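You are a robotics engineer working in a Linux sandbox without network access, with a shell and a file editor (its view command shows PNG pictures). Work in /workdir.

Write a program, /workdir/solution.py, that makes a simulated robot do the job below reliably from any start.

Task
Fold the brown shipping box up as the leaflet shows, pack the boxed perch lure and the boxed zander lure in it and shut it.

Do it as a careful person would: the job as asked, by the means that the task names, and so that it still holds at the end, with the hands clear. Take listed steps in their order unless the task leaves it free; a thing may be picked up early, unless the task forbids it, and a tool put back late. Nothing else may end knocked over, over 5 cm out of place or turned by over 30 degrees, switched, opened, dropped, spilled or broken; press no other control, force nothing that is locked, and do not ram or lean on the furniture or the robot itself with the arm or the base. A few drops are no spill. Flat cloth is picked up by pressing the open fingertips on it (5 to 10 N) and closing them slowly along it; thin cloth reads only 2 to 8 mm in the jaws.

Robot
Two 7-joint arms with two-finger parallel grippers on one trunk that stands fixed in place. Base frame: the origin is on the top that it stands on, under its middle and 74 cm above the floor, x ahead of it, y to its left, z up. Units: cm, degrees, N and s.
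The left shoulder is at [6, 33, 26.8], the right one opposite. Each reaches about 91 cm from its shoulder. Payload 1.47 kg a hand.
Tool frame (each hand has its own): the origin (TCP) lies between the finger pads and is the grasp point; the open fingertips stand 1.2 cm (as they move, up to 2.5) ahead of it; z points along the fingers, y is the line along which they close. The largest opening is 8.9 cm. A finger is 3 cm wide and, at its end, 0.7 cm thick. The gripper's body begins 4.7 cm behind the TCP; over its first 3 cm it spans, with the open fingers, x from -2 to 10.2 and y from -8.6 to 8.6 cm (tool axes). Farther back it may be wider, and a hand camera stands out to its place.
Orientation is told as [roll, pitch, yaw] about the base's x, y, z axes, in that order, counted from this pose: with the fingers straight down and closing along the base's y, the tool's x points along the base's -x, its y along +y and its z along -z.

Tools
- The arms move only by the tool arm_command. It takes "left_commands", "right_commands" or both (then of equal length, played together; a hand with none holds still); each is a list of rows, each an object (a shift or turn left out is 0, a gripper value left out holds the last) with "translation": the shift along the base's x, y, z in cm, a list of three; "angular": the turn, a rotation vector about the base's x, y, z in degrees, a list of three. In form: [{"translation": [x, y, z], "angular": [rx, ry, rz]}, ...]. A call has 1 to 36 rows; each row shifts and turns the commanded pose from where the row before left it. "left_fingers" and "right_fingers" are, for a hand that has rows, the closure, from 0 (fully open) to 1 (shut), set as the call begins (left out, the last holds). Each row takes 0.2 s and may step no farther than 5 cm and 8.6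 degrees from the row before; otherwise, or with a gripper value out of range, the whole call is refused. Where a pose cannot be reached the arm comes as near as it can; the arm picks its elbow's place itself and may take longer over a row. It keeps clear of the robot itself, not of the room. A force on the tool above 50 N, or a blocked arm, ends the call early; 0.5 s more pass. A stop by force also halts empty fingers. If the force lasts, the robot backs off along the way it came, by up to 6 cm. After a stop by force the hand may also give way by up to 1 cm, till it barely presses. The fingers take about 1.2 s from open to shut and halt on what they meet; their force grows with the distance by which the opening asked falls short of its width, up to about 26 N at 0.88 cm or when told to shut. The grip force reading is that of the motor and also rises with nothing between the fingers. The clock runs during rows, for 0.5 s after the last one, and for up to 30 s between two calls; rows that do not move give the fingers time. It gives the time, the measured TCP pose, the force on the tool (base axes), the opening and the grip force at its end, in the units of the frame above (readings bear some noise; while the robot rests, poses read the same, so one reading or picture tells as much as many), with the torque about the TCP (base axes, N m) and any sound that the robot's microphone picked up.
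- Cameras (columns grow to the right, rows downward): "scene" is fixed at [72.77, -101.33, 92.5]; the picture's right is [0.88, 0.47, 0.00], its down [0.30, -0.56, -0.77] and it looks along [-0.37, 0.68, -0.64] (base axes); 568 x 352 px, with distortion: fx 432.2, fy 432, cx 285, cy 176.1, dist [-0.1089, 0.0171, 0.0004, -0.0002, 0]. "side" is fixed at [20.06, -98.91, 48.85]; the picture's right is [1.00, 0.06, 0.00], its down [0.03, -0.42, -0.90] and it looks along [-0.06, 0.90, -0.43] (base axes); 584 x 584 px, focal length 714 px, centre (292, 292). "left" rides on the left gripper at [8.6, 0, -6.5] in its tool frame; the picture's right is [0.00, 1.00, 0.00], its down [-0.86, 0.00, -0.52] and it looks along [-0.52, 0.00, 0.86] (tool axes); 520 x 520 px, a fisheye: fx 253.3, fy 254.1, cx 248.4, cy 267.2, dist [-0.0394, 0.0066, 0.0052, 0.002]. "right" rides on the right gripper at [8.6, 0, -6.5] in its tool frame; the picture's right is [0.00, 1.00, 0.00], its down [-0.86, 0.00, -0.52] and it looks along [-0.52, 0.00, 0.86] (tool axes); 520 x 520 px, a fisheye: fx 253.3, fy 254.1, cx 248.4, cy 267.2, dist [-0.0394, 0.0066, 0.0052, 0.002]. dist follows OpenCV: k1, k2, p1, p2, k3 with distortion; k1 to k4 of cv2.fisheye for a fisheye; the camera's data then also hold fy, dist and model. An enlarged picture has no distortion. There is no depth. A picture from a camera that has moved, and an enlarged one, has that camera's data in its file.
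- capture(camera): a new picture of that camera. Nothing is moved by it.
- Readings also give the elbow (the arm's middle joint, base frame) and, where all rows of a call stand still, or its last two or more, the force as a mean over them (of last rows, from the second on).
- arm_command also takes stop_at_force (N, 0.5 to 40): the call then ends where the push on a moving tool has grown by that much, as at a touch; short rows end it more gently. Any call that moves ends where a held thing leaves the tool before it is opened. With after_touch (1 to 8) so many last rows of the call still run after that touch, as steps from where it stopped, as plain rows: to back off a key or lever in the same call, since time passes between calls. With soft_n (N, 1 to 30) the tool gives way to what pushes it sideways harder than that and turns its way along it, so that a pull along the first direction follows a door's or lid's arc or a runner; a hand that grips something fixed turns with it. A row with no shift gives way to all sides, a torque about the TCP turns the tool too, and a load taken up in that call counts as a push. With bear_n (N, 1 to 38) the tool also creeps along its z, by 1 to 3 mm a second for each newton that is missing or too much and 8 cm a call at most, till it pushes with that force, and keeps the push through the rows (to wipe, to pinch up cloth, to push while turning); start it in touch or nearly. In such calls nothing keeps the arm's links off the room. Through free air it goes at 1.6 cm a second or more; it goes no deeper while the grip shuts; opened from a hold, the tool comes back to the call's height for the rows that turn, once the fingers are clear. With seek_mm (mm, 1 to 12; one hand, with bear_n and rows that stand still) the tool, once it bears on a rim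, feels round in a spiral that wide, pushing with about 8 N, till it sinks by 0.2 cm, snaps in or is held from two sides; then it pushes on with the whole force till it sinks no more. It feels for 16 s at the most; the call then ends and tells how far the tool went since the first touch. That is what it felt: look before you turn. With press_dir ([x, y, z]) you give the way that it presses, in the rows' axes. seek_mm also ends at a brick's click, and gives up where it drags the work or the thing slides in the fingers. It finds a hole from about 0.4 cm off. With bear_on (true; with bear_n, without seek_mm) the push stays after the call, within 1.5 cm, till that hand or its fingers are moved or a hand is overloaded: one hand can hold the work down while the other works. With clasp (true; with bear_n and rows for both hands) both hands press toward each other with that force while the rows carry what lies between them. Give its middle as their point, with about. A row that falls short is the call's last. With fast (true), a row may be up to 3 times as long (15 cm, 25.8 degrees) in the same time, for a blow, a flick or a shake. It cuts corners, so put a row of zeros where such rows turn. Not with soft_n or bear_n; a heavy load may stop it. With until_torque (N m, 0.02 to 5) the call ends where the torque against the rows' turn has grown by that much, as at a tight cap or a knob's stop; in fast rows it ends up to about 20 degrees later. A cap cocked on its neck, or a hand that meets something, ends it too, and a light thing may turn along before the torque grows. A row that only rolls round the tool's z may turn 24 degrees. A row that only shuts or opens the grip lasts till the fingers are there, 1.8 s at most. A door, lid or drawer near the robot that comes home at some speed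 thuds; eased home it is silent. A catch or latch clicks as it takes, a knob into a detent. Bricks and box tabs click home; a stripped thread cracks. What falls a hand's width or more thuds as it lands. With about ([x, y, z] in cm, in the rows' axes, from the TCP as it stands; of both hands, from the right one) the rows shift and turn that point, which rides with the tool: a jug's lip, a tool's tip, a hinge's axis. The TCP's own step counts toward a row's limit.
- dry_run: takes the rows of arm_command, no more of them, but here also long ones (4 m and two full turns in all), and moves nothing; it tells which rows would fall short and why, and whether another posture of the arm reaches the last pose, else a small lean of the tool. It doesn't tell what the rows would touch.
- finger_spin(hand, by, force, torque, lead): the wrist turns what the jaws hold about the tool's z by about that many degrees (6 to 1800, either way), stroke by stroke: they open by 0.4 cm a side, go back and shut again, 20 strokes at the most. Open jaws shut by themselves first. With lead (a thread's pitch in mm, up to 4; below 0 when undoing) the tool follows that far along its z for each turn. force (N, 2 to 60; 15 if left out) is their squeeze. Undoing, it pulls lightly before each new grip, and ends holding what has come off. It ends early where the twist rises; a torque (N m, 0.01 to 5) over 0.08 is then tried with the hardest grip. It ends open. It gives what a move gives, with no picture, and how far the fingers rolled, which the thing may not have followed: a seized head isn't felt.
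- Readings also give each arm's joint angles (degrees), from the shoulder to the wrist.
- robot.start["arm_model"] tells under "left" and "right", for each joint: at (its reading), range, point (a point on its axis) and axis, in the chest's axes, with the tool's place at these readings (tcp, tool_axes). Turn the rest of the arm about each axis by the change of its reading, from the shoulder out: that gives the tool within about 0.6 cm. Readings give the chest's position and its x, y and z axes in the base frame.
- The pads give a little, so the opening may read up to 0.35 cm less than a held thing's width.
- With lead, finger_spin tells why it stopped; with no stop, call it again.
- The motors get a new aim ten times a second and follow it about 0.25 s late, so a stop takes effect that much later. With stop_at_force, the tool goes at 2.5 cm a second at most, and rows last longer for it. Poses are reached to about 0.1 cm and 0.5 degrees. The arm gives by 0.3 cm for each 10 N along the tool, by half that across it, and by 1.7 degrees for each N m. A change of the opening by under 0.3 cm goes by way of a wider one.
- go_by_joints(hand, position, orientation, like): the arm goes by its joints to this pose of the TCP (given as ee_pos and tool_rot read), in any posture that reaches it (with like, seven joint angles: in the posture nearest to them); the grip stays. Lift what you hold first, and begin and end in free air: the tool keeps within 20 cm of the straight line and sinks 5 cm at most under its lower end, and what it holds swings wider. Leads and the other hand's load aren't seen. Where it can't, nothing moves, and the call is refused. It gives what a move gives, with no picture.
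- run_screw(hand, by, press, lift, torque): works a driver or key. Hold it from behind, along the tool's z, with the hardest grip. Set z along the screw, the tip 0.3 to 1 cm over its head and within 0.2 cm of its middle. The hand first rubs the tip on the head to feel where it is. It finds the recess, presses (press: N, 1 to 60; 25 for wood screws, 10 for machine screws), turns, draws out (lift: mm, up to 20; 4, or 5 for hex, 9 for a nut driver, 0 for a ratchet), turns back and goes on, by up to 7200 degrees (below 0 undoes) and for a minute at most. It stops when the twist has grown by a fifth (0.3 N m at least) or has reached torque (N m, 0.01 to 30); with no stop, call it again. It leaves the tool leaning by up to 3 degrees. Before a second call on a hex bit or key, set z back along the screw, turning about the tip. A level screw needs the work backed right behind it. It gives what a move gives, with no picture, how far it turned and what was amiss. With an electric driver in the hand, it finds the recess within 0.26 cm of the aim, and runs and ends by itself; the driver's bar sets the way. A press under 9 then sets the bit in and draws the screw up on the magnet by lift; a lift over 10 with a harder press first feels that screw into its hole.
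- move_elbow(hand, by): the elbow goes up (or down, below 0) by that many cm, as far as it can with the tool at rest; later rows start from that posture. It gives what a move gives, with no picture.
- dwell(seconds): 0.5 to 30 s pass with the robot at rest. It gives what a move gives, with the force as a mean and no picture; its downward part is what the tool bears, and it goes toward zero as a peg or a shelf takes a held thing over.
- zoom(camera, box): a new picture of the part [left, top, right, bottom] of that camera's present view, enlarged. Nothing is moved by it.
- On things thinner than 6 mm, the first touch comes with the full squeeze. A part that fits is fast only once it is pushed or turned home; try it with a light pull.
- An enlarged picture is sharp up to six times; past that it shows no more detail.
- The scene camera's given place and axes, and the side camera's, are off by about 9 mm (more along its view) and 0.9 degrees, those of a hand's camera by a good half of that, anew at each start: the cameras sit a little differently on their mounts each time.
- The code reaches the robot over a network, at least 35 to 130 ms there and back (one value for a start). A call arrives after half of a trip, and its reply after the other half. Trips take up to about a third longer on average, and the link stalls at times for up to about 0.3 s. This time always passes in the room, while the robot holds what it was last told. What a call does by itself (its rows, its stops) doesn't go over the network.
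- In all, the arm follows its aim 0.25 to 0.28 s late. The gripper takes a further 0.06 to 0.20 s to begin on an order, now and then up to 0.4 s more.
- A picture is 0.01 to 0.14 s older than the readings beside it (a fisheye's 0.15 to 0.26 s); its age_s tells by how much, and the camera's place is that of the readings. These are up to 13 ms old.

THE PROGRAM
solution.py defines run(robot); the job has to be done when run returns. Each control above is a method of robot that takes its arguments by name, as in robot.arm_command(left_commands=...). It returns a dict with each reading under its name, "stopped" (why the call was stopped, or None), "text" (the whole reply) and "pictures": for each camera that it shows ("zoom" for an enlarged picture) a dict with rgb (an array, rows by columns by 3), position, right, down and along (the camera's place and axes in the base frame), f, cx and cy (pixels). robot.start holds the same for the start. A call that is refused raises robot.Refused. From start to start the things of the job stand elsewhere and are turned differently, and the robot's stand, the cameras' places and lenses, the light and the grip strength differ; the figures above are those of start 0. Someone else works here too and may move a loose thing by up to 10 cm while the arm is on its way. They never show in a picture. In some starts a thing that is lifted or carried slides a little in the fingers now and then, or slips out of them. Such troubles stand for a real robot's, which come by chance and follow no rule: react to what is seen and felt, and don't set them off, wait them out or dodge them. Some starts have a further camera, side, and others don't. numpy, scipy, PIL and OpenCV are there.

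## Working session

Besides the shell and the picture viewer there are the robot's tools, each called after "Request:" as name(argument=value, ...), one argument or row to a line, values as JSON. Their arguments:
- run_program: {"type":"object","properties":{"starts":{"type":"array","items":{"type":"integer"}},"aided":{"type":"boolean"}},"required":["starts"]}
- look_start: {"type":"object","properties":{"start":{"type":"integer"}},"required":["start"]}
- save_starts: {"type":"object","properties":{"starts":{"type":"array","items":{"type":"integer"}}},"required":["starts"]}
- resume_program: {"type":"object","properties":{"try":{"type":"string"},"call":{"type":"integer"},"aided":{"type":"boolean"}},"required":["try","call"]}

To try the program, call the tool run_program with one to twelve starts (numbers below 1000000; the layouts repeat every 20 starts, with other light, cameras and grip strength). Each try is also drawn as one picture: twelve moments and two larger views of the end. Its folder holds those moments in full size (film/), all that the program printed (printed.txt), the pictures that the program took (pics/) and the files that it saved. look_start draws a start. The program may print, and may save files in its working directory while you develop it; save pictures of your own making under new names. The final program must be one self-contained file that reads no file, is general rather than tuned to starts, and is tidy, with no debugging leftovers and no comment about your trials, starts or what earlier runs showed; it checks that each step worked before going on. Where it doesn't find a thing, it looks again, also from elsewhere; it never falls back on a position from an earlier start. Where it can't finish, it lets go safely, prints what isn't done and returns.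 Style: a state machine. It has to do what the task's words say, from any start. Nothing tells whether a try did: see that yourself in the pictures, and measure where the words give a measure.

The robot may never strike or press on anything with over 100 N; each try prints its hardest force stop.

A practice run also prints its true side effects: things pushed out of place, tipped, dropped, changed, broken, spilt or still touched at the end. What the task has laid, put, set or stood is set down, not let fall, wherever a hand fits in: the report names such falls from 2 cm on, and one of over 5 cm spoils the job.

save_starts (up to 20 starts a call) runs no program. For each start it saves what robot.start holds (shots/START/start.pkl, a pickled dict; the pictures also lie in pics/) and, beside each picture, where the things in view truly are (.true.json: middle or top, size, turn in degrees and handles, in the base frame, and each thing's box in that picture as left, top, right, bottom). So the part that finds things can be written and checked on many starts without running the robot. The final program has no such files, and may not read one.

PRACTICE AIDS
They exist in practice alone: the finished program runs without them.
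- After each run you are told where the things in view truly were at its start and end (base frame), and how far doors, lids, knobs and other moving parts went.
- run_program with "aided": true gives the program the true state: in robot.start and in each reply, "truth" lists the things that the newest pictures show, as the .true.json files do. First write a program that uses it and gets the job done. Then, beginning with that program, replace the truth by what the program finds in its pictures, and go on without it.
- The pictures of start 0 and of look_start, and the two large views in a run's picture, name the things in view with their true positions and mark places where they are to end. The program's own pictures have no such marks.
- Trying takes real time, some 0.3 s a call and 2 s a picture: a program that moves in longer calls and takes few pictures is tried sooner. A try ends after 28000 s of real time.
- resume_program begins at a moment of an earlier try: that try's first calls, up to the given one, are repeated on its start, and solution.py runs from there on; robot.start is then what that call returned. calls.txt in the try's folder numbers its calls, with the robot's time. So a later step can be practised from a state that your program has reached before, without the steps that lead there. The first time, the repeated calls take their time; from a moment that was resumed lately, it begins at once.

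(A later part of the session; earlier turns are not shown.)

Request:
run_program(
  starts=[15],
  aided=true,
)

```text
start 15: the program ran to its end; ended at 88 s after 52 calls; force stops 0; side effects: none; picture: runs/013_start15/film.png
truly, at the start (base frame, cm): brown shipping box middle [33.1, 11.2, 0.2], turned 95.0 degrees; boxed perch lure middle [35.6, 51.5, 1.9], turned 107.0 degrees; brown shipping box inside top [33.0, 11.2, 0.3], turned 95.0 degrees; boxed zander lure middle [27.4, 48.9, 1.9], turned 107.0 degrees; brown shipping box left front ear middle [43.4, -0.4, 0.2], turned to -0.0 degrees (shut 90.0, open 0.0); order board middle [28.2, 49.1, 0.6], turned 107.0 degrees; brown shipping box wall top middle [46.2, 12.3, 0.2], turned to -0.0 degrees (shut 90.0, open 0.0); brown shipping box front wall middle [42.8, 12.0, 0.2], turned to -0.0 degrees (shut 90.0, open 0.0); brown shipping box inner wall middle [49.5, 12.6, 0.2], turned to -0.0 degrees (shut 90.0, open 0.0); brown shipping box left side middle [34.2, -1.2, 0.2], turned to -0.0 degrees (shut 90.0, open 0.0); brown shipping box right front ear middle [41.3, 24.4, 0.2], turned to -0.0 degrees (shut 90.0, open 0.0); boxed roach lure middle [19.2, 46.3, 1.9], turned 107.0 degrees; brown shipping box right side middle [32.1, 23.6, 0.2], turned to -0.0 degrees (shut 90.0, open 0.0); brown shipping box left back ear middle [25.0, -2.0, 0.2], turned to 0.0 degrees (shut 90.0, open 0.0); brown shipping box back wall middle [23.4, 10.3, 0.2], turned to -0.0 degrees (shut 90.0, open 0.0); brown shipping box right back ear middle [22.8, 22.8, 0.2], turned to 0.0 degrees (shut 90.0, open 0.0)
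truly, at the end (base frame, cm): brown shipping box middle [33.5, 11.5, 0.2], turned 95.0 degrees; boxed perch lure middle [35.6, 51.5, 1.9], turned 107.0 degrees; brown shipping box inside top [33.4, 11.5, 0.3], turned 95.0 degrees; boxed zander lure middle [27.4, 48.9, 1.9], turned 107.0 degrees; brown shipping box left side middle [34.6, 0.5, 2.8], turned to 58.1 degrees (shut 90.0, open 0.0); brown shipping box right side middle [32.5, 22.6, 2.6], turned to 54.3 degrees (shut 90.0, open 0.0); brown shipping box left back ear middle [25.3, -0.4, 2.7], turned to 0.1 degrees (shut 90.0, open 0.0); brown shipping box left front ear middle [43.8, 1.4, 2.7], turned to 0.0 degrees (shut 90.0, open 0.0); brown shipping box right back ear middle [23.3, 21.7, 2.6], turned to 0.0 degrees (shut 90.0, open 0.0); brown shipping box right front ear middle [41.7, 23.5, 2.6], turned to -0.0 degrees (shut 90.0, open 0.0); brown shipping box back wall middle [23.8, 10.6, 0.2], turned to 0.0 degrees (shut 90.0, open 0.0); brown shipping box front wall middle [43.2, 12.4, 0.2], turned to 0.0 degrees (shut 90.0, open 0.0); brown shipping box wall top middle [46.6, 12.7, 0.2], turned to -0.0 degrees (shut 90.0, open 0.0); brown shipping box inner wall middle [49.9, 13.0, 0.2], turned to -0.0 degrees (shut 90.0, open 0.0); brown shipping box left lid wing middle [15.4, -1.5, 0.2], turned to 0.0 degrees (shut 90.0, open 0.0); brown shipping box lid middle [14.7, 9.7, 0.2], turned to -0.0 degrees (shut 90.0, open 0.0)
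truly, parts that move: brown shipping box left front ear turns from 90 (shut) to 0 (open) degrees: -0 at the start, -0 to -0 on the way, 0 at the end; brown shipping box wall top turns from 90 (shut) to 0 (open) degrees: -0 at the start, -0 to -0 on the way, -0 at the end; brown shipping box front wall turns from 90 (shut) to 0 (open) degrees: -0 at the start, -0 to -0 on the way, 0 at the end; brown shipping box inner wall turns from 90 (shut) to 0 (open) degrees: -0 at the start, -0 to -0 on the way, -0 at the end; brown shipping box left side turns from 90 (shut) to 0 (open) degrees: -0 at the start, -0 to 113.6 on the way, 58.1 at the end; brown shipping box right front ear turns from 90 (shut) to 0 (open) degrees: -0 at the start, -0 to -0 on the way, -0 at the end; brown shipping box right side turns from 90 (shut) to 0 (open) degrees: -0 at the start, -0 to 106.4 on the way, 54.3 at the end; brown shipping box left back ear turns from 90 (shut) to 0 (open) degrees: 0 at the start, 0 to 0.1 on the way, 0.1 at the end
 
  [10] edge l [15.54 -0.02  0.02] F [14.43 -2.57  3.5 ] o 0.02 | other F [-6.36  5.37 23.3 ] 
  [11] a20 l [15.15  0.12  1.82] F [11.86  1.37  1.1 ] o 0.02 | other F [-7.37  5.26 21.7 ] 
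     box [33.2, 11.1, 0.2] 96.0 0 rs=17
  [13] a45 l [13.88  0.1   4.16] F [9.34 2.3  3.6 ] o 0.02 | other F [-7.23  4.55 22.3 ] 
     box [33.2, 11.1, 0.2] 95.0 0 rs=43
  [15] rel l [16.09  0.05  0.72] F [ 0.6  -0.05 -0.4 ] o 0.02 | other F [-7.2   4.95 22.5 ] 
     box [33.2, 11.2, 0.2] 95.0 0 rs=17
  [17] a60 l [12.48  0.    3.49] F [ 3.15 -0.68  0.  ] o 0.02 | other F [-6.82  4.61 23.3 ] 
     box [33.2, 11.2, 0.2] 95.0 0 rs=60
  [19] a90 l [9.68 0.12 3.95] F [ 1.18 -0.3   0.8 ] o 0.02 | other F [-7.2   4.95 22.3 ] 
     box [33.2, 11.2, 0.2] 96.0 0 rs=88
  [21] top l [8.38 0.1  3.98] F [ 3.27 -0.49 -0.4 ] o 0.02 | other F [-6.91  4.82 22.9 ] 
     box [33.2, 11.2, 0.2] 96.0 0 rs=106
  [23] rel l [11.08  0.07  3.98] F [ 0.41 -1.04  0.4 ] o 0.02 | other F [-6.99  5.03 22.1 ] 
    done box [33.2, 11.2, 0.2] 95.0 0 rs=54
  [31] hold l [ 4.51 -0.12  0.47] F [ 2.29  7.83 22.3 ] o 0.02 | other F [-1.67  0.45  0.5 ] 
  [33] down r [-16.35   0.02   0.03] F [-0.41 -0.06  0.1 ] o 0.0 | other F [ 0.67  6.47 22.2 ] STOP
  [34] edge r [-15.47   0.06   0.01] F [-5.76  1.91  3.5 ] o 0.0 | other F [ 1.41  6.9  23.1 ] 
  [35] edge r [-15.42   0.06   0.01] F [-11.65   1.12   4.2 ] o 0.0 | other F [ 2.59  4.39 22.4 ] 
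  [36] edge r [-15.38   0.03   0.01] F [-12.64   3.52   8.8 ] o 0.0 | other F [ 2.9   5.57 23.3 ] 
  [37] a20 r [-15.1   -0.     1.67] F [-10.01  -0.83  -1.  ] o 0.0 | other F [ 3.16  5.14 23.1 ] 
     box [33.5, 11.2, 0.2] 95.0 0 ls=16 rs=54
  [39] a45 r [-13.79   0.02   4.07] F [-8.28  0.62  4.5 ] o 0.0 | other F [ 3.52  4.61 22.7 ] 
     box [33.5, 11.2, 0.2] 95.0 0 ls=42 rs=54
  [41] rel r [-15.9   -0.07   0.73] F [-0.23 -0.28  0.2 ] o 0.0 | other F [ 3.73  3.59 22.1 ] 
     box [33.5, 11.2, 0.2] 95.0 0 ls=16 rs=54
  [43] a60 r [-12.4   -0.14   3.53] F [-3.01 -1.14  1.1 ] o 0.0 | other F [10.08  1.63 22.2 ] 
     box [33.5, 11.5, 0.2] 95.0 0 ls=65 rs=54
  [45] a90 r [-9.6  -0.08  3.97] F [-4.07 -1.75  1.1 ] o 0.0 | other F [ 8.65  1.35 20.6 ] 
     box [33.5, 11.5, 0.2] 95.0 0 ls=93 rs=54
  [47] top r [-7.87 -0.02  3.99] F [-3.47 -0.6   0.4 ] o 0.0 | other F [10.86  1.36 21.2 ] 
     box [33.5, 11.5, 0.2] 95.0 0 ls=114 rs=54
  [49] rel r [-10.99  -0.05   3.98] F [-1.6  -1.06  0.1 ] o 0.0 | other F [ 8.68  1.65 21.1 ] 
    done box [33.5, 11.5, 0.2] 95.0 0 ls=58 rs=54
```

```bash
cd /workdir; head -16 runs/013_start15/printed.txt | cut -c1-150
```

```text
     box [33.1, 11.2, 0.2] 95.0 0 
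  [6] hold r [-4.44 -0.11  0.44] F [-5.4   5.99 23.3 ] o 0.0 | other F [-0.42 -0.26  0.2 ] 
  [8] down l [16.25 -0.03  0.03] F [ 0.29 -0.13 -0.5 ] o 0.02 | other F [-6.1   5.95 23.2 ] STOP
  [9] edge l [15.56 -0.02  0.02] F [7.55 1.35 4.9 ] o 0.02 | other F [-5.43  5.59 22.3 ] 
  [10] edge l [15.54 -0.02  0.02] F [14.43 -2.57  3.5 ] o 0.02 | other F [-6.36  5.37 23.3 ] 
  [11] a20 l [15.15  0.12  1.82] F [11.86  1.37  1.1 ] o 0.02 | other F [-7.37  5.26 21.7 ] 
     box [33.2, 11.1, 0.2] 96.0 0 rs=17
  [13] a45 l [13.88  0.1   4.16] F [9.34 2.3  3.6 ] o 0.02 | other F [-7.23  4.55 22.3 ] 
     box [33.2, 11.1, 0.2] 95.0 0 rs=43
  [15] rel l [16.09  0.05  0.72] F [ 0.6  -0.05 -0.4 ] o 0.02 | other F [-7.2   4.95 22.5 ] 
     box [33.2, 11.2, 0.2] 95.0 0 rs=17
  [17] a60 l [12.48  0.    3.49] F [ 3.15 -0.68  0.  ] o 0.02 | other F [-6.82  4.61 23.3 ] 
     box [33.2, 11.2, 0.2] 95.0 0 rs=60
  [19] a90 l [9.68 0.12 3.95] F [ 1.18 -0.3   0.8 ] o 0.02 | other F [-7.2   4.95 22.3 ] 
     box [33.2, 11.2, 0.2] 96.0 0 rs=88
  [21] top l [8.38 0.1  3.98] F [ 3.27 -0.49 -0.4 ] o 0.02 | other F [-6.91  4.82 22.9 ] 
```

```bash
cd /workdir; ls; ls dev; cat dev/mk.sh; cat dev/lib.py
```

```text
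dev
pics
runs
shots
solution.py
start0
e1.py
e2.py
e3.py
e4.py
e5.py
e6.py
kin.py
lib.py
mk.sh
vis0.py
#!/bin/bash
cat /workdir/dev/lib.py "$@" > /workdir/solution.py
import numpy as np, cv2, math, time
from scipy.spatial.transform import Rotation as Rot
np.set_printoptions(precision=2, suppress=True, linewidth=160)
R0=np.diag([-1.,1.,-1.])
def A(*v): return np.array(v,float)
def unit(v): v=np.asarray(v,float); return v/np.linalg.norm(v)
def rot(axis,deg): return Rot.from_rotvec(unit(axis)*math.radians(deg)).as_matrix()
def from_rpy(r): return Rot.from_euler('xyz',r,degrees=True).as_matrix()@R0
def to_rpy(R): return Rot.from_matrix(R@R0).as_euler('xyz',degrees=True)
def rotvec(R): return np.degrees(Rot.from_matrix(R).as_rotvec())
def frame_zx(z,x):
    z=unit(z); x=np.asarray(x,float); x=unit(x-z*(x@z)); return np.column_stack([x,np.cross(z,x),z])
X,Y,Z=np.eye(3)
MODEL={'left': {'at': [70.09, 63.26, -118.8, 103.32, 55.51, 108.36, 133.96], 'range': [[-175.0, 175.0], [-116.0, 118.0], [-175.0, 175.0], [-3.0, 181.0], [-175.0, 175.0], [-95.0, 178.0], [-175.0, 175.0]], 'point': [[6.0, 33.0, 0.0], [6.0, 33.0, 0.0], [14.91, 8.4, 13.19], [18.85, 11.03, 15.45], [45.08, 28.97, 30.4], [45.08, 28.97, 30.4], [50.36, 34.43, 20.7]], 'axis': [[0.0, 0.0, -1.0], [0.9402, 0.3405, 0.0], [-0.3041, 0.8397, -0.4499], [-0.5873, 0.2066, 0.7826], [-0.6598, -0.6822, -0.315], [-0.7189, 0.6951, 0.0005], [0.0004, -0.0003, 1.0]], 'slides': [False, False, False, False, False, False, False], 'tcp': [50.35, 34.44, 5.72], 'tool_axes': [[-1.0, 0.0013, 0.0004], [0.0013, 1.0, 0.0003], [-0.0004, 0.0003, -1.0]]}, 'right': {'at': [44.16, -14.93, -6.41, 121.33, -1.73, 73.5, -141.53], 'range': [[-175.0, 175.0], [-116.0, 118.0], [-175.0, 175.0], [-3.0, 181.0], [-175.0, 175.0], [-95.0, 178.0], [-175.0, 175.0]], 'point':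 [[6.0, -33.0, 0.0], [6.0, -33.0, 0.0], [0.59, -38.26, 28.31], [4.61, -35.17, 29.66], [32.2, -13.56, 27.37], [32.2, -13.56, 27.37], [38.15, -8.83, 17.67]], 'axis': [[0.0, 0.0, 1.0], [-0.6966, 0.7174, 0.0], [-0.1848, -0.1794, 0.9663], [-0.6149, 0.7881, 0.0287], [0.7509, 0.5963, -0.2838], [-0.6219, 0.7831, -0.0001], [0.0002, 0.0, -1.0]], 'slides': [False, False, False, False, False, False, False], 'tcp': [38.15, -8.83, 2.69], 'tool_axes': [[-1.0, 0.0003, -0.0002], [0.0003, 1.0, 0.0], [0.0002, 0.0, -1.0]]}}
def skew(a): return np.array([[0,-a[2],a[1]],[a[2],0,-a[0]],[-a[1],a[0],0]])
class Chain:
    def __init__(s,m,chest):
        s.at=A(*m['at']); s.lo,s.hi=np.array(m['range']).T
        s.pt=np.array(m['point'])+chest; s.ax=np.array([unit(a) for a in m['axis']])
        s.tcp=A(*m['tcp'])+chest; s.R=Rot.from_matrix(np.array(m['tool_axes']).T).as_matrix()
        s.K=[skew(a) for a in s.ax]; s.K2=[k@k for k in s.K]
    def fk(s,q):
        q=np.atleast_2d(q); n=len(q); d=np.radians(q-s.at); R=np.tile(np.eye(3),(n,1,1)); t=np.zeros((n,3))
        pts=np.zeros((n,7,3)); axs=np.zeros((n,7,3))
        for j in range(7):
            pts[:,j]=R@s.pt[j]+t; axs[:,j]=R@s.ax[j]
            R=R@(np.eye(3)+np.sin(d[:,j])[:,None,None]*s.K[j]+(1-np.cos(d[:,j]))[:,None,None]*s.K2[j])
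            t=pts[:,j]-R@s.pt[j]
        return R@s.tcp+t,R@s.R,pts,axs
    def ik(s,p,R,q,it=40):
        q=np.array(np.atleast_2d(q),float)
        for i in range(it):
            P,Q,pts,axs=s.fk(q)
            e=np.c_[p-P,20*Rot.from_matrix(R@Q.transpose(0,2,1)).as_rotvec()]
            J=np.concatenate([np.cross(axs,P[:,None]-pts),20*axs],2).transpose(0,2,1)
            Ji=J.transpose(0,2,1)@np.linalg.inv(J@J.transpose(0,2,1)+1.0*np.eye(6))
            dq=(Ji@e[...,None])[...,0]
            if i<it-6:
                g=np.zeros_like(q); g[:,2]=-0.3*np.radians(q[:,2]); g[:,4]=-0.1*np.radians(q[:,4])
                g+=0.01*(np.maximum(s.lo+15-q,0)-np.maximum(q-s.hi+15,0))
                dq+=g-(Ji@(J@g[...,None]))[...,0]
            dq=np.degrees(dq); dq*=np.minimum(1,25/(np.abs(dq).max(1,keepdims=True)+1e-9))
            q=np.clip(q+dq,s.lo+1,s.hi-1)
        return q,np.linalg.norm(e,axis=1)
    def best(s,p,R):
        sg=s.ax[0][2]; d=p-s.pt[0]; a=sg*math.degrees(math.atan2(d[1],d[0]))
        q,e=s.ik(p,R,[[a,-10,0,115,0,75,k] for k in(-130,-45,45,130)])
        c=e*100+np.abs(q[:,2])*.1+np.abs(q[:,4])*.1+np.abs(q[:,6])*.05
        i=np.argmin(c); return q[i],e[i]
class Bot:
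    def __init__(s,robot):
        s.r=robot; s.last=robot.start; s.cmd={}; s.truth={}; s.n=0
        s.note(robot.start)
        for h in('left','right'): s.sync(h)
        m=robot.start.get('arm_model') or MODEL
        s.kin={h:Chain(m[h],A(0,0,26.8)) for h in m}
    def note(s,r):
        if 'left_ee_pos' in r: s.last=r
        s.n+=1
        for l in r['text'].split('\n'):
            if l and not l.startswith(('left_','right_','chest','clock','taken','stops so far')) and not l.startswith('stopped in') and 'allow a turn' not in l and 'out of reach' not in l: print('  TEXT',s.n-1,l)
        t=r.get('truth')
        if t:
            if isinstance(t,dict): t=t.get('things',t)
            for x in t: s.truth[x['name'].replace('brown shipping box ','')]=x
        return r
    def pose(s,h): return A(*s.last[h+'_ee_pos']),from_rpy(s.last[h+'_tool_rot'])
    def force(s,h): return A(*s.last[h+'_force'])
    def sync(s,h): s.cmd[h]=s.pose(h)
    def goto(s,h,p,R,like=None):
        if like is None:
            like,e=s.kin[h].best(p,R)
            if e>0.3: print('  IK poor',h,e,like)
        kw={} if like is None else {'like':[float(x) for x in like]}
        r=s.note(s.r.go_by_joints(hand=h,position=[float(x) for x in p],orientation=[float(x) for x in to_rpy(R)],**kw))
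        s.cmd[h]=(A(*p),R)
        if r['stopped']: print('goto stopped',r['stopped']); s.sync(h)
        return r
    def move(s,paths,step=3.,turn=8.,fingers=None,hold=0,**opt):
        hs=list(paths); n=max(len(paths[h]) for h in hs)
        P={h:[s.cmd[h]]+list(paths[h]) for h in hs}
        for h in hs: P[h]+= [P[h][-1]]*(n+1-len(P[h]))
        rows={h:[] for h in hs}
        for i in range(n):
            d={h:(P[h][i+1][0]-P[h][i][0],rotvec(P[h][i+1][1]@P[h][i][1].T)) for h in hs}
            k=max(1,*[math.ceil(max(np.linalg.norm(t)/step,np.linalg.norm(a)/turn)-1e-6) for t,a in d.values()])
            for h in hs: rows[h]+=[{'translation':(d[h][0]/k).tolist(),'angular':(d[h][1]/k).tolist()}]*k
        for h in hs: rows[h]+=[{'translation':[0,0,0]}]*hold
        N=len(rows[hs[0]])
        for i in range(0,N,36):
            kw={h+'_commands':rows[h][i:i+36] for h in hs}
            if fingers and i==0: kw.update({h+'_fingers':float(v) for h,v in fingers.items()})
            r=s.note(s.r.arm_command(**kw,**opt))
            short=[l for l in r['text'].split('\n') if 'out of reach' in l]
            if short: print('  SHORT',short)
            if r['stopped'] or short:
                for h in hs: s.sync(h)
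                return r
        for h in hs: s.cmd[h]=P[h][-1]
        if 'bear_n' in opt or 'soft_n' in opt:
            for h in hs: s.sync(h)
        return r
    def to(s,h,p,R=None,**kw): return s.move({h:[(A(*p),s.cmd[h][1] if R is None else R)]},**kw)
    def by(s,h,d,**kw): return s.to(h,s.cmd[h][0]+A(*d),**kw)
    def grip(s,h,v,hold=0): return s.move({h:[s.cmd[h]]},fingers={h:v},hold=hold)
    def show(s,tag,hs=('left','right')):
        l=s.last; o=f"[{s.n-1} {l['clock']:.0f}s] {tag}:"
        for h in hs: o+=f" {h[0]} p{A(*l[h+'_ee_pos'])} e{s.pose(h)[0]-s.cmd[h][0]} F{A(*l[h+'_force'])} o{l[h+'_opening']}"
        if l['stopped']: o+=' STOP '+str(l['stopped']).split(': ')[-1][:40]
        for k in l:
            if 'sound' in k or 'hear' in k: o+=f' {k}={l[k]}'
        print(o)
    def look(s,cam='scene'): return s.note(s.r.capture(camera=cam))['pictures'][cam]
    def state(s,tag=''):
        b=s.truth.get('brown shipping box')
        ab=lambda n:''.join(w[0] for w in n.split()) if n not in('lid',) else n
        print('   ',tag,'box',b['centre'],b['yaw'],b['tilt'],' '.join(f"{ab(n)}={t['now']:.0f}" for n,t in sorted(s.truth.items()) if abs(t.get('now',0))>0.6))
    def box(s):
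        b=s.truth['brown shipping box']; return A(b['centre'][0],b['centre'][1],0),rot(Z,b['yaw'])

    def fix(s,h,p,R=None,**kw):
        """go and correct the error that is left"""
        r=s.to(h,p,R,**kw); e=A(*p)-s.pose(h)[0]
        return r
def tip_ahead(o):
    a=math.acos((o/2-0.9)/5.5)-math.atan2(4.2039,3.5465)
    return 3.5465*math.sin(a)+4.2039*math.cos(a)-2.99
def cs(a): return math.cos(math.radians(a)),math.sin(math.radians(a))
OTHER={'left':'right','right':'left'}
class Work:
    def __init__(s,b): s.b=b; s.upd()
    def upd(s,tag=''):
        b=s.b; b.look(); b.state(tag); s.c,s.R=b.box(); s.U,s.V=s.R[:,0],s.R[:,1]
    def P(s,u,v,z): return s.c+s.R@A(u,v,z)
    def D(s,u,v,z): return s.R@A(u,v,z)
    def log(s,tag,h,tip=A(0,0,0)):
        b=s.b; p,R=b.pose(h); print(f'  [{b.n-1}]',tag,h[0],s.R.T@(p+R@tip-s.c),'F',s.R.T@b.force(h),'o',b.last[h+'_opening'],'| other F',s.R.T@b.force(OTHER[h]),'STOP' if b.last['stopped'] else '')
    def hold(s,h,u,v,R,n=18,top=13):
        b=s.b; tip=A(0,0,2.42); p=s.P(u,v,0.3)-R@tip
        b.goto(h,p+top*Z,R); b.move({h:[(p+0.6*Z,R)]},fingers={h:1})
        b.move({h:[b.cmd[h]]},hold=8,bear_n=n,bear_on=True,press_dir=[0,0,-1]); s.log('hold',h,tip)
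    def rise(s,h,z=14):
        b=s.b; b.sync(h); p,R=b.cmd[h]; b.to(h,A(p[0],p[1],z))
```

```bash
cd /workdir; cat dev/e5.py; cat dev/vis0.py; ls runs; ls runs/013_start15 runs/013_start15/*; cat runs/013_start15/calls.txt | head -100
```

```text
def side(w,sg,top=110,narrow=True):
    b=w.b; h='left' if (sg*w.U)[1]>0 else 'right'; g=OTHER[h]
    out=sg*w.U; ax=np.cross(Z,out)
    R=frame_zx(-Z,out if narrow else w.V); tip=A(0,0,2.42)-(1.5 if narrow else 0.7)*R.T@out
    at=lambda u,z:(w.P(sg*u,0,z)-R@tip,R)
    cur=lambda:(w.R.T@(b.cmd[h][0]+R@tip-w.c))*A(sg,1,1)
    b.goto(h,*at(17,12)); b.grip(h,1)
    w.hold(g,-sg*4.5,0,rot(ax,-8)@frame_zx(-Z,-out),n=22)
    b.move({h:[at(16.3,0.6)]}); b.move({h:[at(16.3,-0.3)]},step=0.1,stop_at_force=2); w.log('down',h,tip)
    b.move({h:[at(15.3,cur()[2]-0.03)]},step=0.2,hold=2); w.log('edge',h,tip)
    for i in range(4):
        f=b.force(h)@out
        if f>12: break
        b.by(h,-out*np.clip((14-f)/25,0.1,0.4),step=0.2,hold=2); w.log('edge',h,tip)
    q=cur(); r=q[0]-9.4
    arc=lambda a,r:at(9.4+r*cs(a)[0],0.05+r*cs(a)[1])
    b.move({h:[arc(a,r) for a in np.arange(2,21,2)]},hold=2); w.log('a20',h,tip); w.b.look(); b.state()
    b.move({h:[arc(a,r+0.2*(a-20)/25) for a in np.arange(22.5,46,2.5)]},hold=2); w.log('a45',h,tip); w.b.look(); b.state()
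    b.move({h:[at(14.8,4.6),at(16,3.5),at(16,0.8)]},step=0.6); w.log('rel',h,tip); w.b.look(); b.state()
    b.move({h:[at(14.9,0.8),at(14.35,1.7),at(13.7,2.5),at(12.4,3.5)]},step=0.4,hold=3); w.log('a60',h,tip); w.b.look(); b.state()
    b.move({h:[at(11,4),at(9.55,4)]},step=0.5,hold=3); w.log('a90',h,tip); w.b.look(); b.state()
    b.move({h:[at(9.55-3.85*math.tan(math.radians(top-90)),4)]},step=0.3,hold=3); w.log('top',h,tip); w.b.look(); b.state()
    b.move({h:[at(11,4)]},step=0.5,hold=1); w.log('rel',h,tip)
    w.rise(h); w.rise(g); w.upd('done')
def run(robot):
    b=Bot(robot); w=Work(b)
    side(w,1)
    side(w,-1,113,False)
import numpy as np, cv2, json, glob, math
def load(f):
    p=json.load(open(f[:-4]+'.json')); p={k:(np.array(v) if isinstance(v,list) else v) for k,v in p.items()}
    p['rgb']=cv2.imread(f)[:,:,::-1].copy(); return p
def project(p,W):
    d=W-p['position']; x,y,z=d@p['right'],d@p['down'],d@p['along']
    fx=p['f']; fy=p.get('fy',fx); m=p.get('model')
    if m=='fisheye':
        r=np.hypot(x,y)+1e-9; t=np.arctan2(r,z); k=p['dist']; s=t*(1+k[0]*t**2+k[1]*t**4+k[2]*t**6+k[3]*t**8)/r
        x,y=x*s,y*s
    else:
        z=np.where(z>1e-3,z,1e-3); x,y=x/z,y/z
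        if m=='radial':
            k=p['dist']; r2=np.minimum(x*x+y*y,2); s=1+k[0]*r2+k[1]*r2**2+k[4]*r2**3
            x,y=x*s+2*k[2]*x*y+k[3]*(r2+2*x*x), y*s+k[2]*(r2+2*y*y)+2*k[3]*x*y
    return np.stack([p['cx']+fx*x,p['cy']+fy*y],-1)
def ortho(p,o,U,V,ur,vr,s):
    u=np.arange(ur[0],ur[1],1/s); v=np.arange(vr[1],vr[0],-1/s)
    W=o+u[None,:,None]*U+v[:,None,None]*V
    q=project(p,W).astype(np.float32)
    return cv2.remap(p['rgb'],q[...,0],q[...,1],cv2.INTER_CUBIC)
002_start5
003_start5
004_start0
005_start0
006_start15
007_start15
008_start15
009_start15
010_start15
011_start15
012_start15
013_start15
runs/013_start15/calls.txt
runs/013_start15/film.png
runs/013_start15/printed.txt
runs/013_start15/solution.py

runs/013_start15:
calls.txt
film
film.png
pics
printed.txt
solution.py

runs/013_start15/film:
00_0s.png
01_10s.png
02_22s.png
03_28s.png
04_35s.png
05_40s.png
06_57s.png
07_68s.png
08_71s.png
09_78s.png
10_83s.png
11_88s.png

runs/013_start15/pics:
000_left.json
000_left.png
000_right.json
000_right.png
000_scene.json
000_scene.png
000_side.json
000_side.png
001_scene.json
001_scene.png
015_scene.json
015_scene.png
017_scene.json
017_scene.png
019_scene.json
019_scene.png
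021_scene.json
021_scene.png
023_scene.json
023_scene.png
025_scene.json
025_scene.png
029_scene.json
029_scene.png
045_scene.json
045_scene.png
047_scene.json
047_scene.png
049_scene.json
049_scene.png
051_scene.json
051_scene.png
053_scene.json
053_scene.png
055_scene.json
055_scene.png
059_scene.json
059_scene.png
1 0.1 s capture
2 2.4 s go_by_joints
3 4.4 s arm_command
4 10.5 s go_by_joints
5 12.1 s arm_command
6 14.5 s arm_command
7 15.9 s arm_command
8 18.1 s arm_command
9 20.1 s arm_command
10 21.6 s arm_command
11 24.6 s arm_command
12 24.7 s capture
13 27.7 s arm_command
14 27.8 s capture
15 30.6 s arm_command
16 30.7 s capture
17 34.7 s arm_command
18 34.8 s capture
19 37.2 s arm_command
20 37.3 s capture
21 39.5 s arm_command
22 39.6 s capture
23 41.6 s arm_command
24 42.8 s arm_command
25 44.2 s arm_command
26 44.4 s capture
27 50.5 s go_by_joints
28 51.3 s arm_command
29 52.5 s go_by_joints
30 54.2 s arm_command
31 56.6 s arm_command
32 58.1 s arm_command
33 60.2 s arm_command
34 62.4 s arm_command
35 63.8 s arm_command
36 65.0 s arm_command
37 68.0 s arm_command
38 68.1 s capture
39 71.1 s arm_command
40 71.2 s capture
41 74.0 s arm_command
42 74.0 s capture
43 78.1 s arm_command
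44 78.1 s capture
45 80.6 s arm_command
46 80.6 s capture
47 83.1 s arm_command
48 83.1 s capture
49 85.3 s arm_command
50 86.7 s arm_command
51 88.1 s arm_command
52 88.2 s capture
```

View /workdir/start0/pics/000_scene.png

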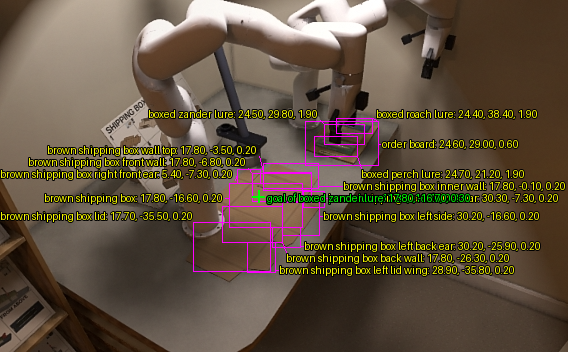

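```bash
cd /workdir; cat runs/013_start15/printed.txt; cat dev/e6.py; cat shots/15/pics/000_scene.true.json | head -150; ls pics
```

```text
     box [33.1, 11.2, 0.2] 95.0 0 
  [6] hold r [-4.44 -0.11  0.44] F [-5.4   5.99 23.3 ] o 0.0 | other F [-0.42 -0.26  0.2 ] 
  [8] down l [16.25 -0.03  0.03] F [ 0.29 -0.13 -0.5 ] o 0.02 | other F [-6.1   5.95 23.2 ] STOP
  [9] edge l [15.56 -0.02  0.02] F [7.55 1.35 4.9 ] o 0.02 | other F [-5.43  5.59 22.3 ] 
  [10] edge l [15.54 -0.02  0.02] F [14.43 -2.57  3.5 ] o 0.02 | other F [-6.36  5.37 23.3 ] 
  [11] a20 l [15.15  0.12  1.82] F [11.86  1.37  1.1 ] o 0.02 | other F [-7.37  5.26 21.7 ] 
     box [33.2, 11.1, 0.2] 96.0 0 rs=17
  [13] a45 l [13.88  0.1   4.16] F [9.34 2.3  3.6 ] o 0.02 | other F [-7.23  4.55 22.3 ] 
     box [33.2, 11.1, 0.2] 95.0 0 rs=43
  [15] rel l [16.09  0.05  0.72] F [ 0.6  -0.05 -0.4 ] o 0.02 | other F [-7.2   4.95 22.5 ] 
     box [33.2, 11.2, 0.2] 95.0 0 rs=17
  [17] a60 l [12.48  0.    3.49] F [ 3.15 -0.68  0.  ] o 0.02 | other F [-6.82  4.61 23.3 ] 
     box [33.2, 11.2, 0.2] 95.0 0 rs=60
  [19] a90 l [9.68 0.12 3.95] F [ 1.18 -0.3   0.8 ] o 0.02 | other F [-7.2   4.95 22.3 ] 
     box [33.2, 11.2, 0.2] 96.0 0 rs=88
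  [21] top l [8.38 0.1  3.98] F [ 3.27 -0.49 -0.4 ] o 0.02 | other F [-6.91  4.82 22.9 ] 
     box [33.2, 11.2, 0.2] 96.0 0 rs=106
  [23] rel l [11.08  0.07  3.98] F [ 0.41 -1.04  0.4 ] o 0.02 | other F [-6.99  5.03 22.1 ] 
    done box [33.2, 11.2, 0.2] 95.0 0 rs=54
  [31] hold l [ 4.51 -0.12  0.47] F [ 2.29  7.83 22.3 ] o 0.02 | other F [-1.67  0.45  0.5 ] 
  [33] down r [-16.35   0.02   0.03] F [-0.41 -0.06  0.1 ] o 0.0 | other F [ 0.67  6.47 22.2 ] STOP
  [34] edge r [-15.47   0.06   0.01] F [-5.76  1.91  3.5 ] o 0.0 | other F [ 1.41  6.9  23.1 ] 
  [35] edge r [-15.42   0.06   0.01] F [-11.65   1.12   4.2 ] o 0.0 | other F [ 2.59  4.39 22.4 ] 
  [36] edge r [-15.38   0.03   0.01] F [-12.64   3.52   8.8 ] o 0.0 | other F [ 2.9   5.57 23.3 ] 
  [37] a20 r [-15.1   -0.     1.67] F [-10.01  -0.83  -1.  ] o 0.0 | other F [ 3.16  5.14 23.1 ] 
     box [33.5, 11.2, 0.2] 95.0 0 ls=16 rs=54
  [39] a45 r [-13.79   0.02   4.07] F [-8.28  0.62  4.5 ] o 0.0 | other F [ 3.52  4.61 22.7 ] 
     box [33.5, 11.2, 0.2] 95.0 0 ls=42 rs=54
  [41] rel r [-15.9   -0.07   0.73] F [-0.23 -0.28  0.2 ] o 0.0 | other F [ 3.73  3.59 22.1 ] 
     box [33.5, 11.2, 0.2] 95.0 0 ls=16 rs=54
  [43] a60 r [-12.4   -0.14   3.53] F [-3.01 -1.14  1.1 ] o 0.0 | other F [10.08  1.63 22.2 ] 
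     box [33.5, 11.5, 0.2] 95.0 0 ls=65 rs=54
  [45] a90 r [-9.6  -0.08  3.97] F [-4.07 -1.75  1.1 ] o 0.0 | other F [ 8.65  1.35 20.6 ] 
     box [33.5, 11.5, 0.2] 95.0 0 ls=93 rs=54
  [47] top r [-7.87 -0.02  3.99] F [-3.47 -0.6   0.4 ] o 0.0 | other F [10.86  1.36 21.2 ] 
     box [33.5, 11.5, 0.2] 95.0 0 ls=114 rs=54
  [49] rel r [-10.99  -0.05   3.98] F [-1.6  -1.06  0.1 ] o 0.0 | other F [ 8.68  1.65 21.1 ] 
    done box [33.5, 11.5, 0.2] 95.0 0 ls=58 rs=54
def run(robot):
    b=Bot(robot); w=Work(b); h='left'; g='right'
    w.hold(g,-4,0,rot(w.V,-8)@frame_zx(-Z,-w.U),n=30)
    R=frame_zx(-Z,w.V); tip=A(0,0,2.42)
    at=lambda u,v,z:(w.P(u,v,z)-R@tip,R)
    b.goto(h,*at(12,0,8)); b.grip(h,1)
    for u in (10.5,19):
        b.move({h:[at(u,0,3),at(u,0,0.8 if u<15 else 0.5)]})
        b.move({h:[b.cmd[h]]},hold=8,bear_n=10); w.log('press',h,tip)
        for i in range(2): b.by(h,w.U*1.5,step=0.25,hold=0); w.log('slide',h,tip)
        b.by(h,[0,0,0],hold=4); w.log('rest',h,tip)
        w.rise(h,6)
    w.upd()
    for name,R,half in (('back',frame_zx(-Z,w.V),0.7),('narrow',frame_zx(-Z,w.U),1.5)):
        tip=A(0,0,2.42)-half*R.T@w.U
        b.goto(h,*at(16.3,0,6)); b.move({h:[at(16.3,0,0.5)]})
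        b.move({h:[b.cmd[h]]},hold=6,bear_n=3); w.log('down',h,tip)
        b.by(h,-0.1*Z)
        b.by(h,-0.6*w.U,step=0.2,hold=6,bear_n=13,press_dir=list(-w.U)); w.log('edge',h,tip)
        q=w.R.T@(b.pose(h)[0]+R@tip-w.c); r=q[0]-9.4-0.3
        arc=lambda a,r:at(9.4+r*cs(a)[0],0,q[2]+r*cs(a)[1])
        b.move({h:[arc(a,r+0.3) for a in np.arange(1,9,1)]},bear_n=13,press_dir=list(-w.U)); w.log(name,h,tip); w.upd()
        b.by(h,1.5*w.U); w.upd(); w.rise(h,8)
{"time_s": 0.0, "things": [{"name": "brown shipping box", "centre": [33.1, 11.2, 0.2], "size": [18.8, 13.3, 0.3], "yaw": 95.0, "tilt": 0, "foot_top_z": [0.0, 0.3], "box": [277, 217, 341, 282]}, {"name": "boxed perch lure", "centre": [35.6, 51.5, 1.9], "size": [14.5, 4.8, 2.0], "yaw": 107.0, "tilt": 0, "foot_top_z": [0.9, 2.9], "box": [328, 140, 354, 170]}, {"name": "brown shipping box inside", "top": [33.0, 11.2, 0.3], "size": [16.1, 9.6], "yaw": 95.0}, {"name": "boxed zander lure", "centre": [27.4, 48.9, 1.9], "size": [14.5, 4.8, 2.0], "yaw": 107.0, "tilt": 0, "foot_top_z": [0.9, 2.9], "box": [303, 141, 325, 171]}, {"name": "brown shipping box left front ear", "centre": [43.4, -0.4, 0.2], "handles": [[45.6, 0.9, 0.2]], "moves": "turns", "axis": [0.09, -1.0, 0.0], "pivot": [40.5, -0.8, 0.2], "now": -0.0, "shut_open": [90.0, 0.0], "box": [339, 282, 369, 307]}, {"name": "order board", "centre": [28.2, 49.1, 0.6], "size": [19.0, 27.0, 1.2], "yaw": 107.0, "tilt": 0, "foot_top_z": [0.0, 1.2], "box": [271, 142, 366, 180]}, {"name": "brown shipping box wall top", "centre": [46.2, 12.3, 0.2], "moves": "turns", "axis": [0.09, -1.0, 0.0], "pivot": [45.8, 12.3, 0.2], "now": -0.0, "shut_open": [90.0, 0.0], "box": [366, 225, 373, 284]}, {"name": "brown shipping box front wall", "centre": [42.8, 12.0, 0.2], "moves": "turns", "axis":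 [0.09, -1.0, 0.0], "pivot": [39.8, 11.7, 0.2], "now": -0.0, "shut_open": [90.0, 0.0], "box": [341, 222, 371, 286]}, {"name": "brown shipping box inner wall", "centre": [49.5, 12.6, 0.2], "handles": [[51.7, 12.8, 0.2]], "moves": "turns", "axis": [0.09, -1.0, 0.0], "pivot": [46.5, 12.3, 0.2], "now": -0.0, "shut_open": [90.0, 0.0], "box": [368, 225, 403, 286]}, {"name": "brown shipping box left side", "centre": [34.2, -1.2, 0.2], "moves": "turns", "axis": [-1.0, -0.09, 0.0], "pivot": [33.9, 1.8, 0.2], "now": -0.0, "shut_open": [90.0, 0.0], "box": [274, 275, 339, 306]}, {"name": "brown shipping box right front ear", "centre": [41.3, 24.4, 0.2], "handles": [[43.6, 24.1, 0.2]], "moves": "turns", "axis": [0.09, -1.0, 0.0], "pivot": [38.4, 24.2, 0.2], "now": -0.0, "shut_open": [90.0, 0.0], "box": [340, 208, 364, 224]}, {"name": "boxed roach lure", "centre": [19.2, 46.3, 1.9], "size": [14.5, 4.8, 2.0], "yaw": 107.0, "tilt": 0, "foot_top_z": [0.9, 2.9], "box": [276, 143, 296, 173]}, {"name": "brown shipping box right side", "centre": [32.1, 23.6, 0.2], "moves": "turns", "axis": [1.0, 0.09, 0.0], "pivot": [32.3, 20.5, 0.2], "now": -0.0, "shut_open": [90.0, 0.0], "box": [289, 202, 340, 222]}, {"name": "brown shipping box left back ear", "centre": [25.0, -2.0, 0.2], "handles": [[22.6, -1.0, 0.2]], "moves": "turns", "axis": [-0.09, 1.0, 0.0], "pivot": [27.9, -1.8, 0.2], "now": 0.0, "shut_open": [90.0, 0.0], "box": [246, 273, 279, 298]}, {"name": "brown shipping box back wall", "centre": [23.4, 10.3, 0.2], "moves": "turns", "axis": [-0.09, 1.0, 0.0], "pivot": [26.5, 10.6, 0.2], "now": -0.0, "shut_open": [90.0, 0.0], "box": [249, 216, 289, 275]}, {"name": "brown shipping box right back ear", "centre": [22.8, 22.8, 0.2], "handles": [[20.6, 22.2, 0.2]], "moves": "turns", "axis": [-0.09,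 1.0, 0.0], "pivot": [25.8, 23.1, 0.2], "now": 0.0, "shut_open": [90.0, 0.0], "box": [266, 202, 292, 218]}]}
```

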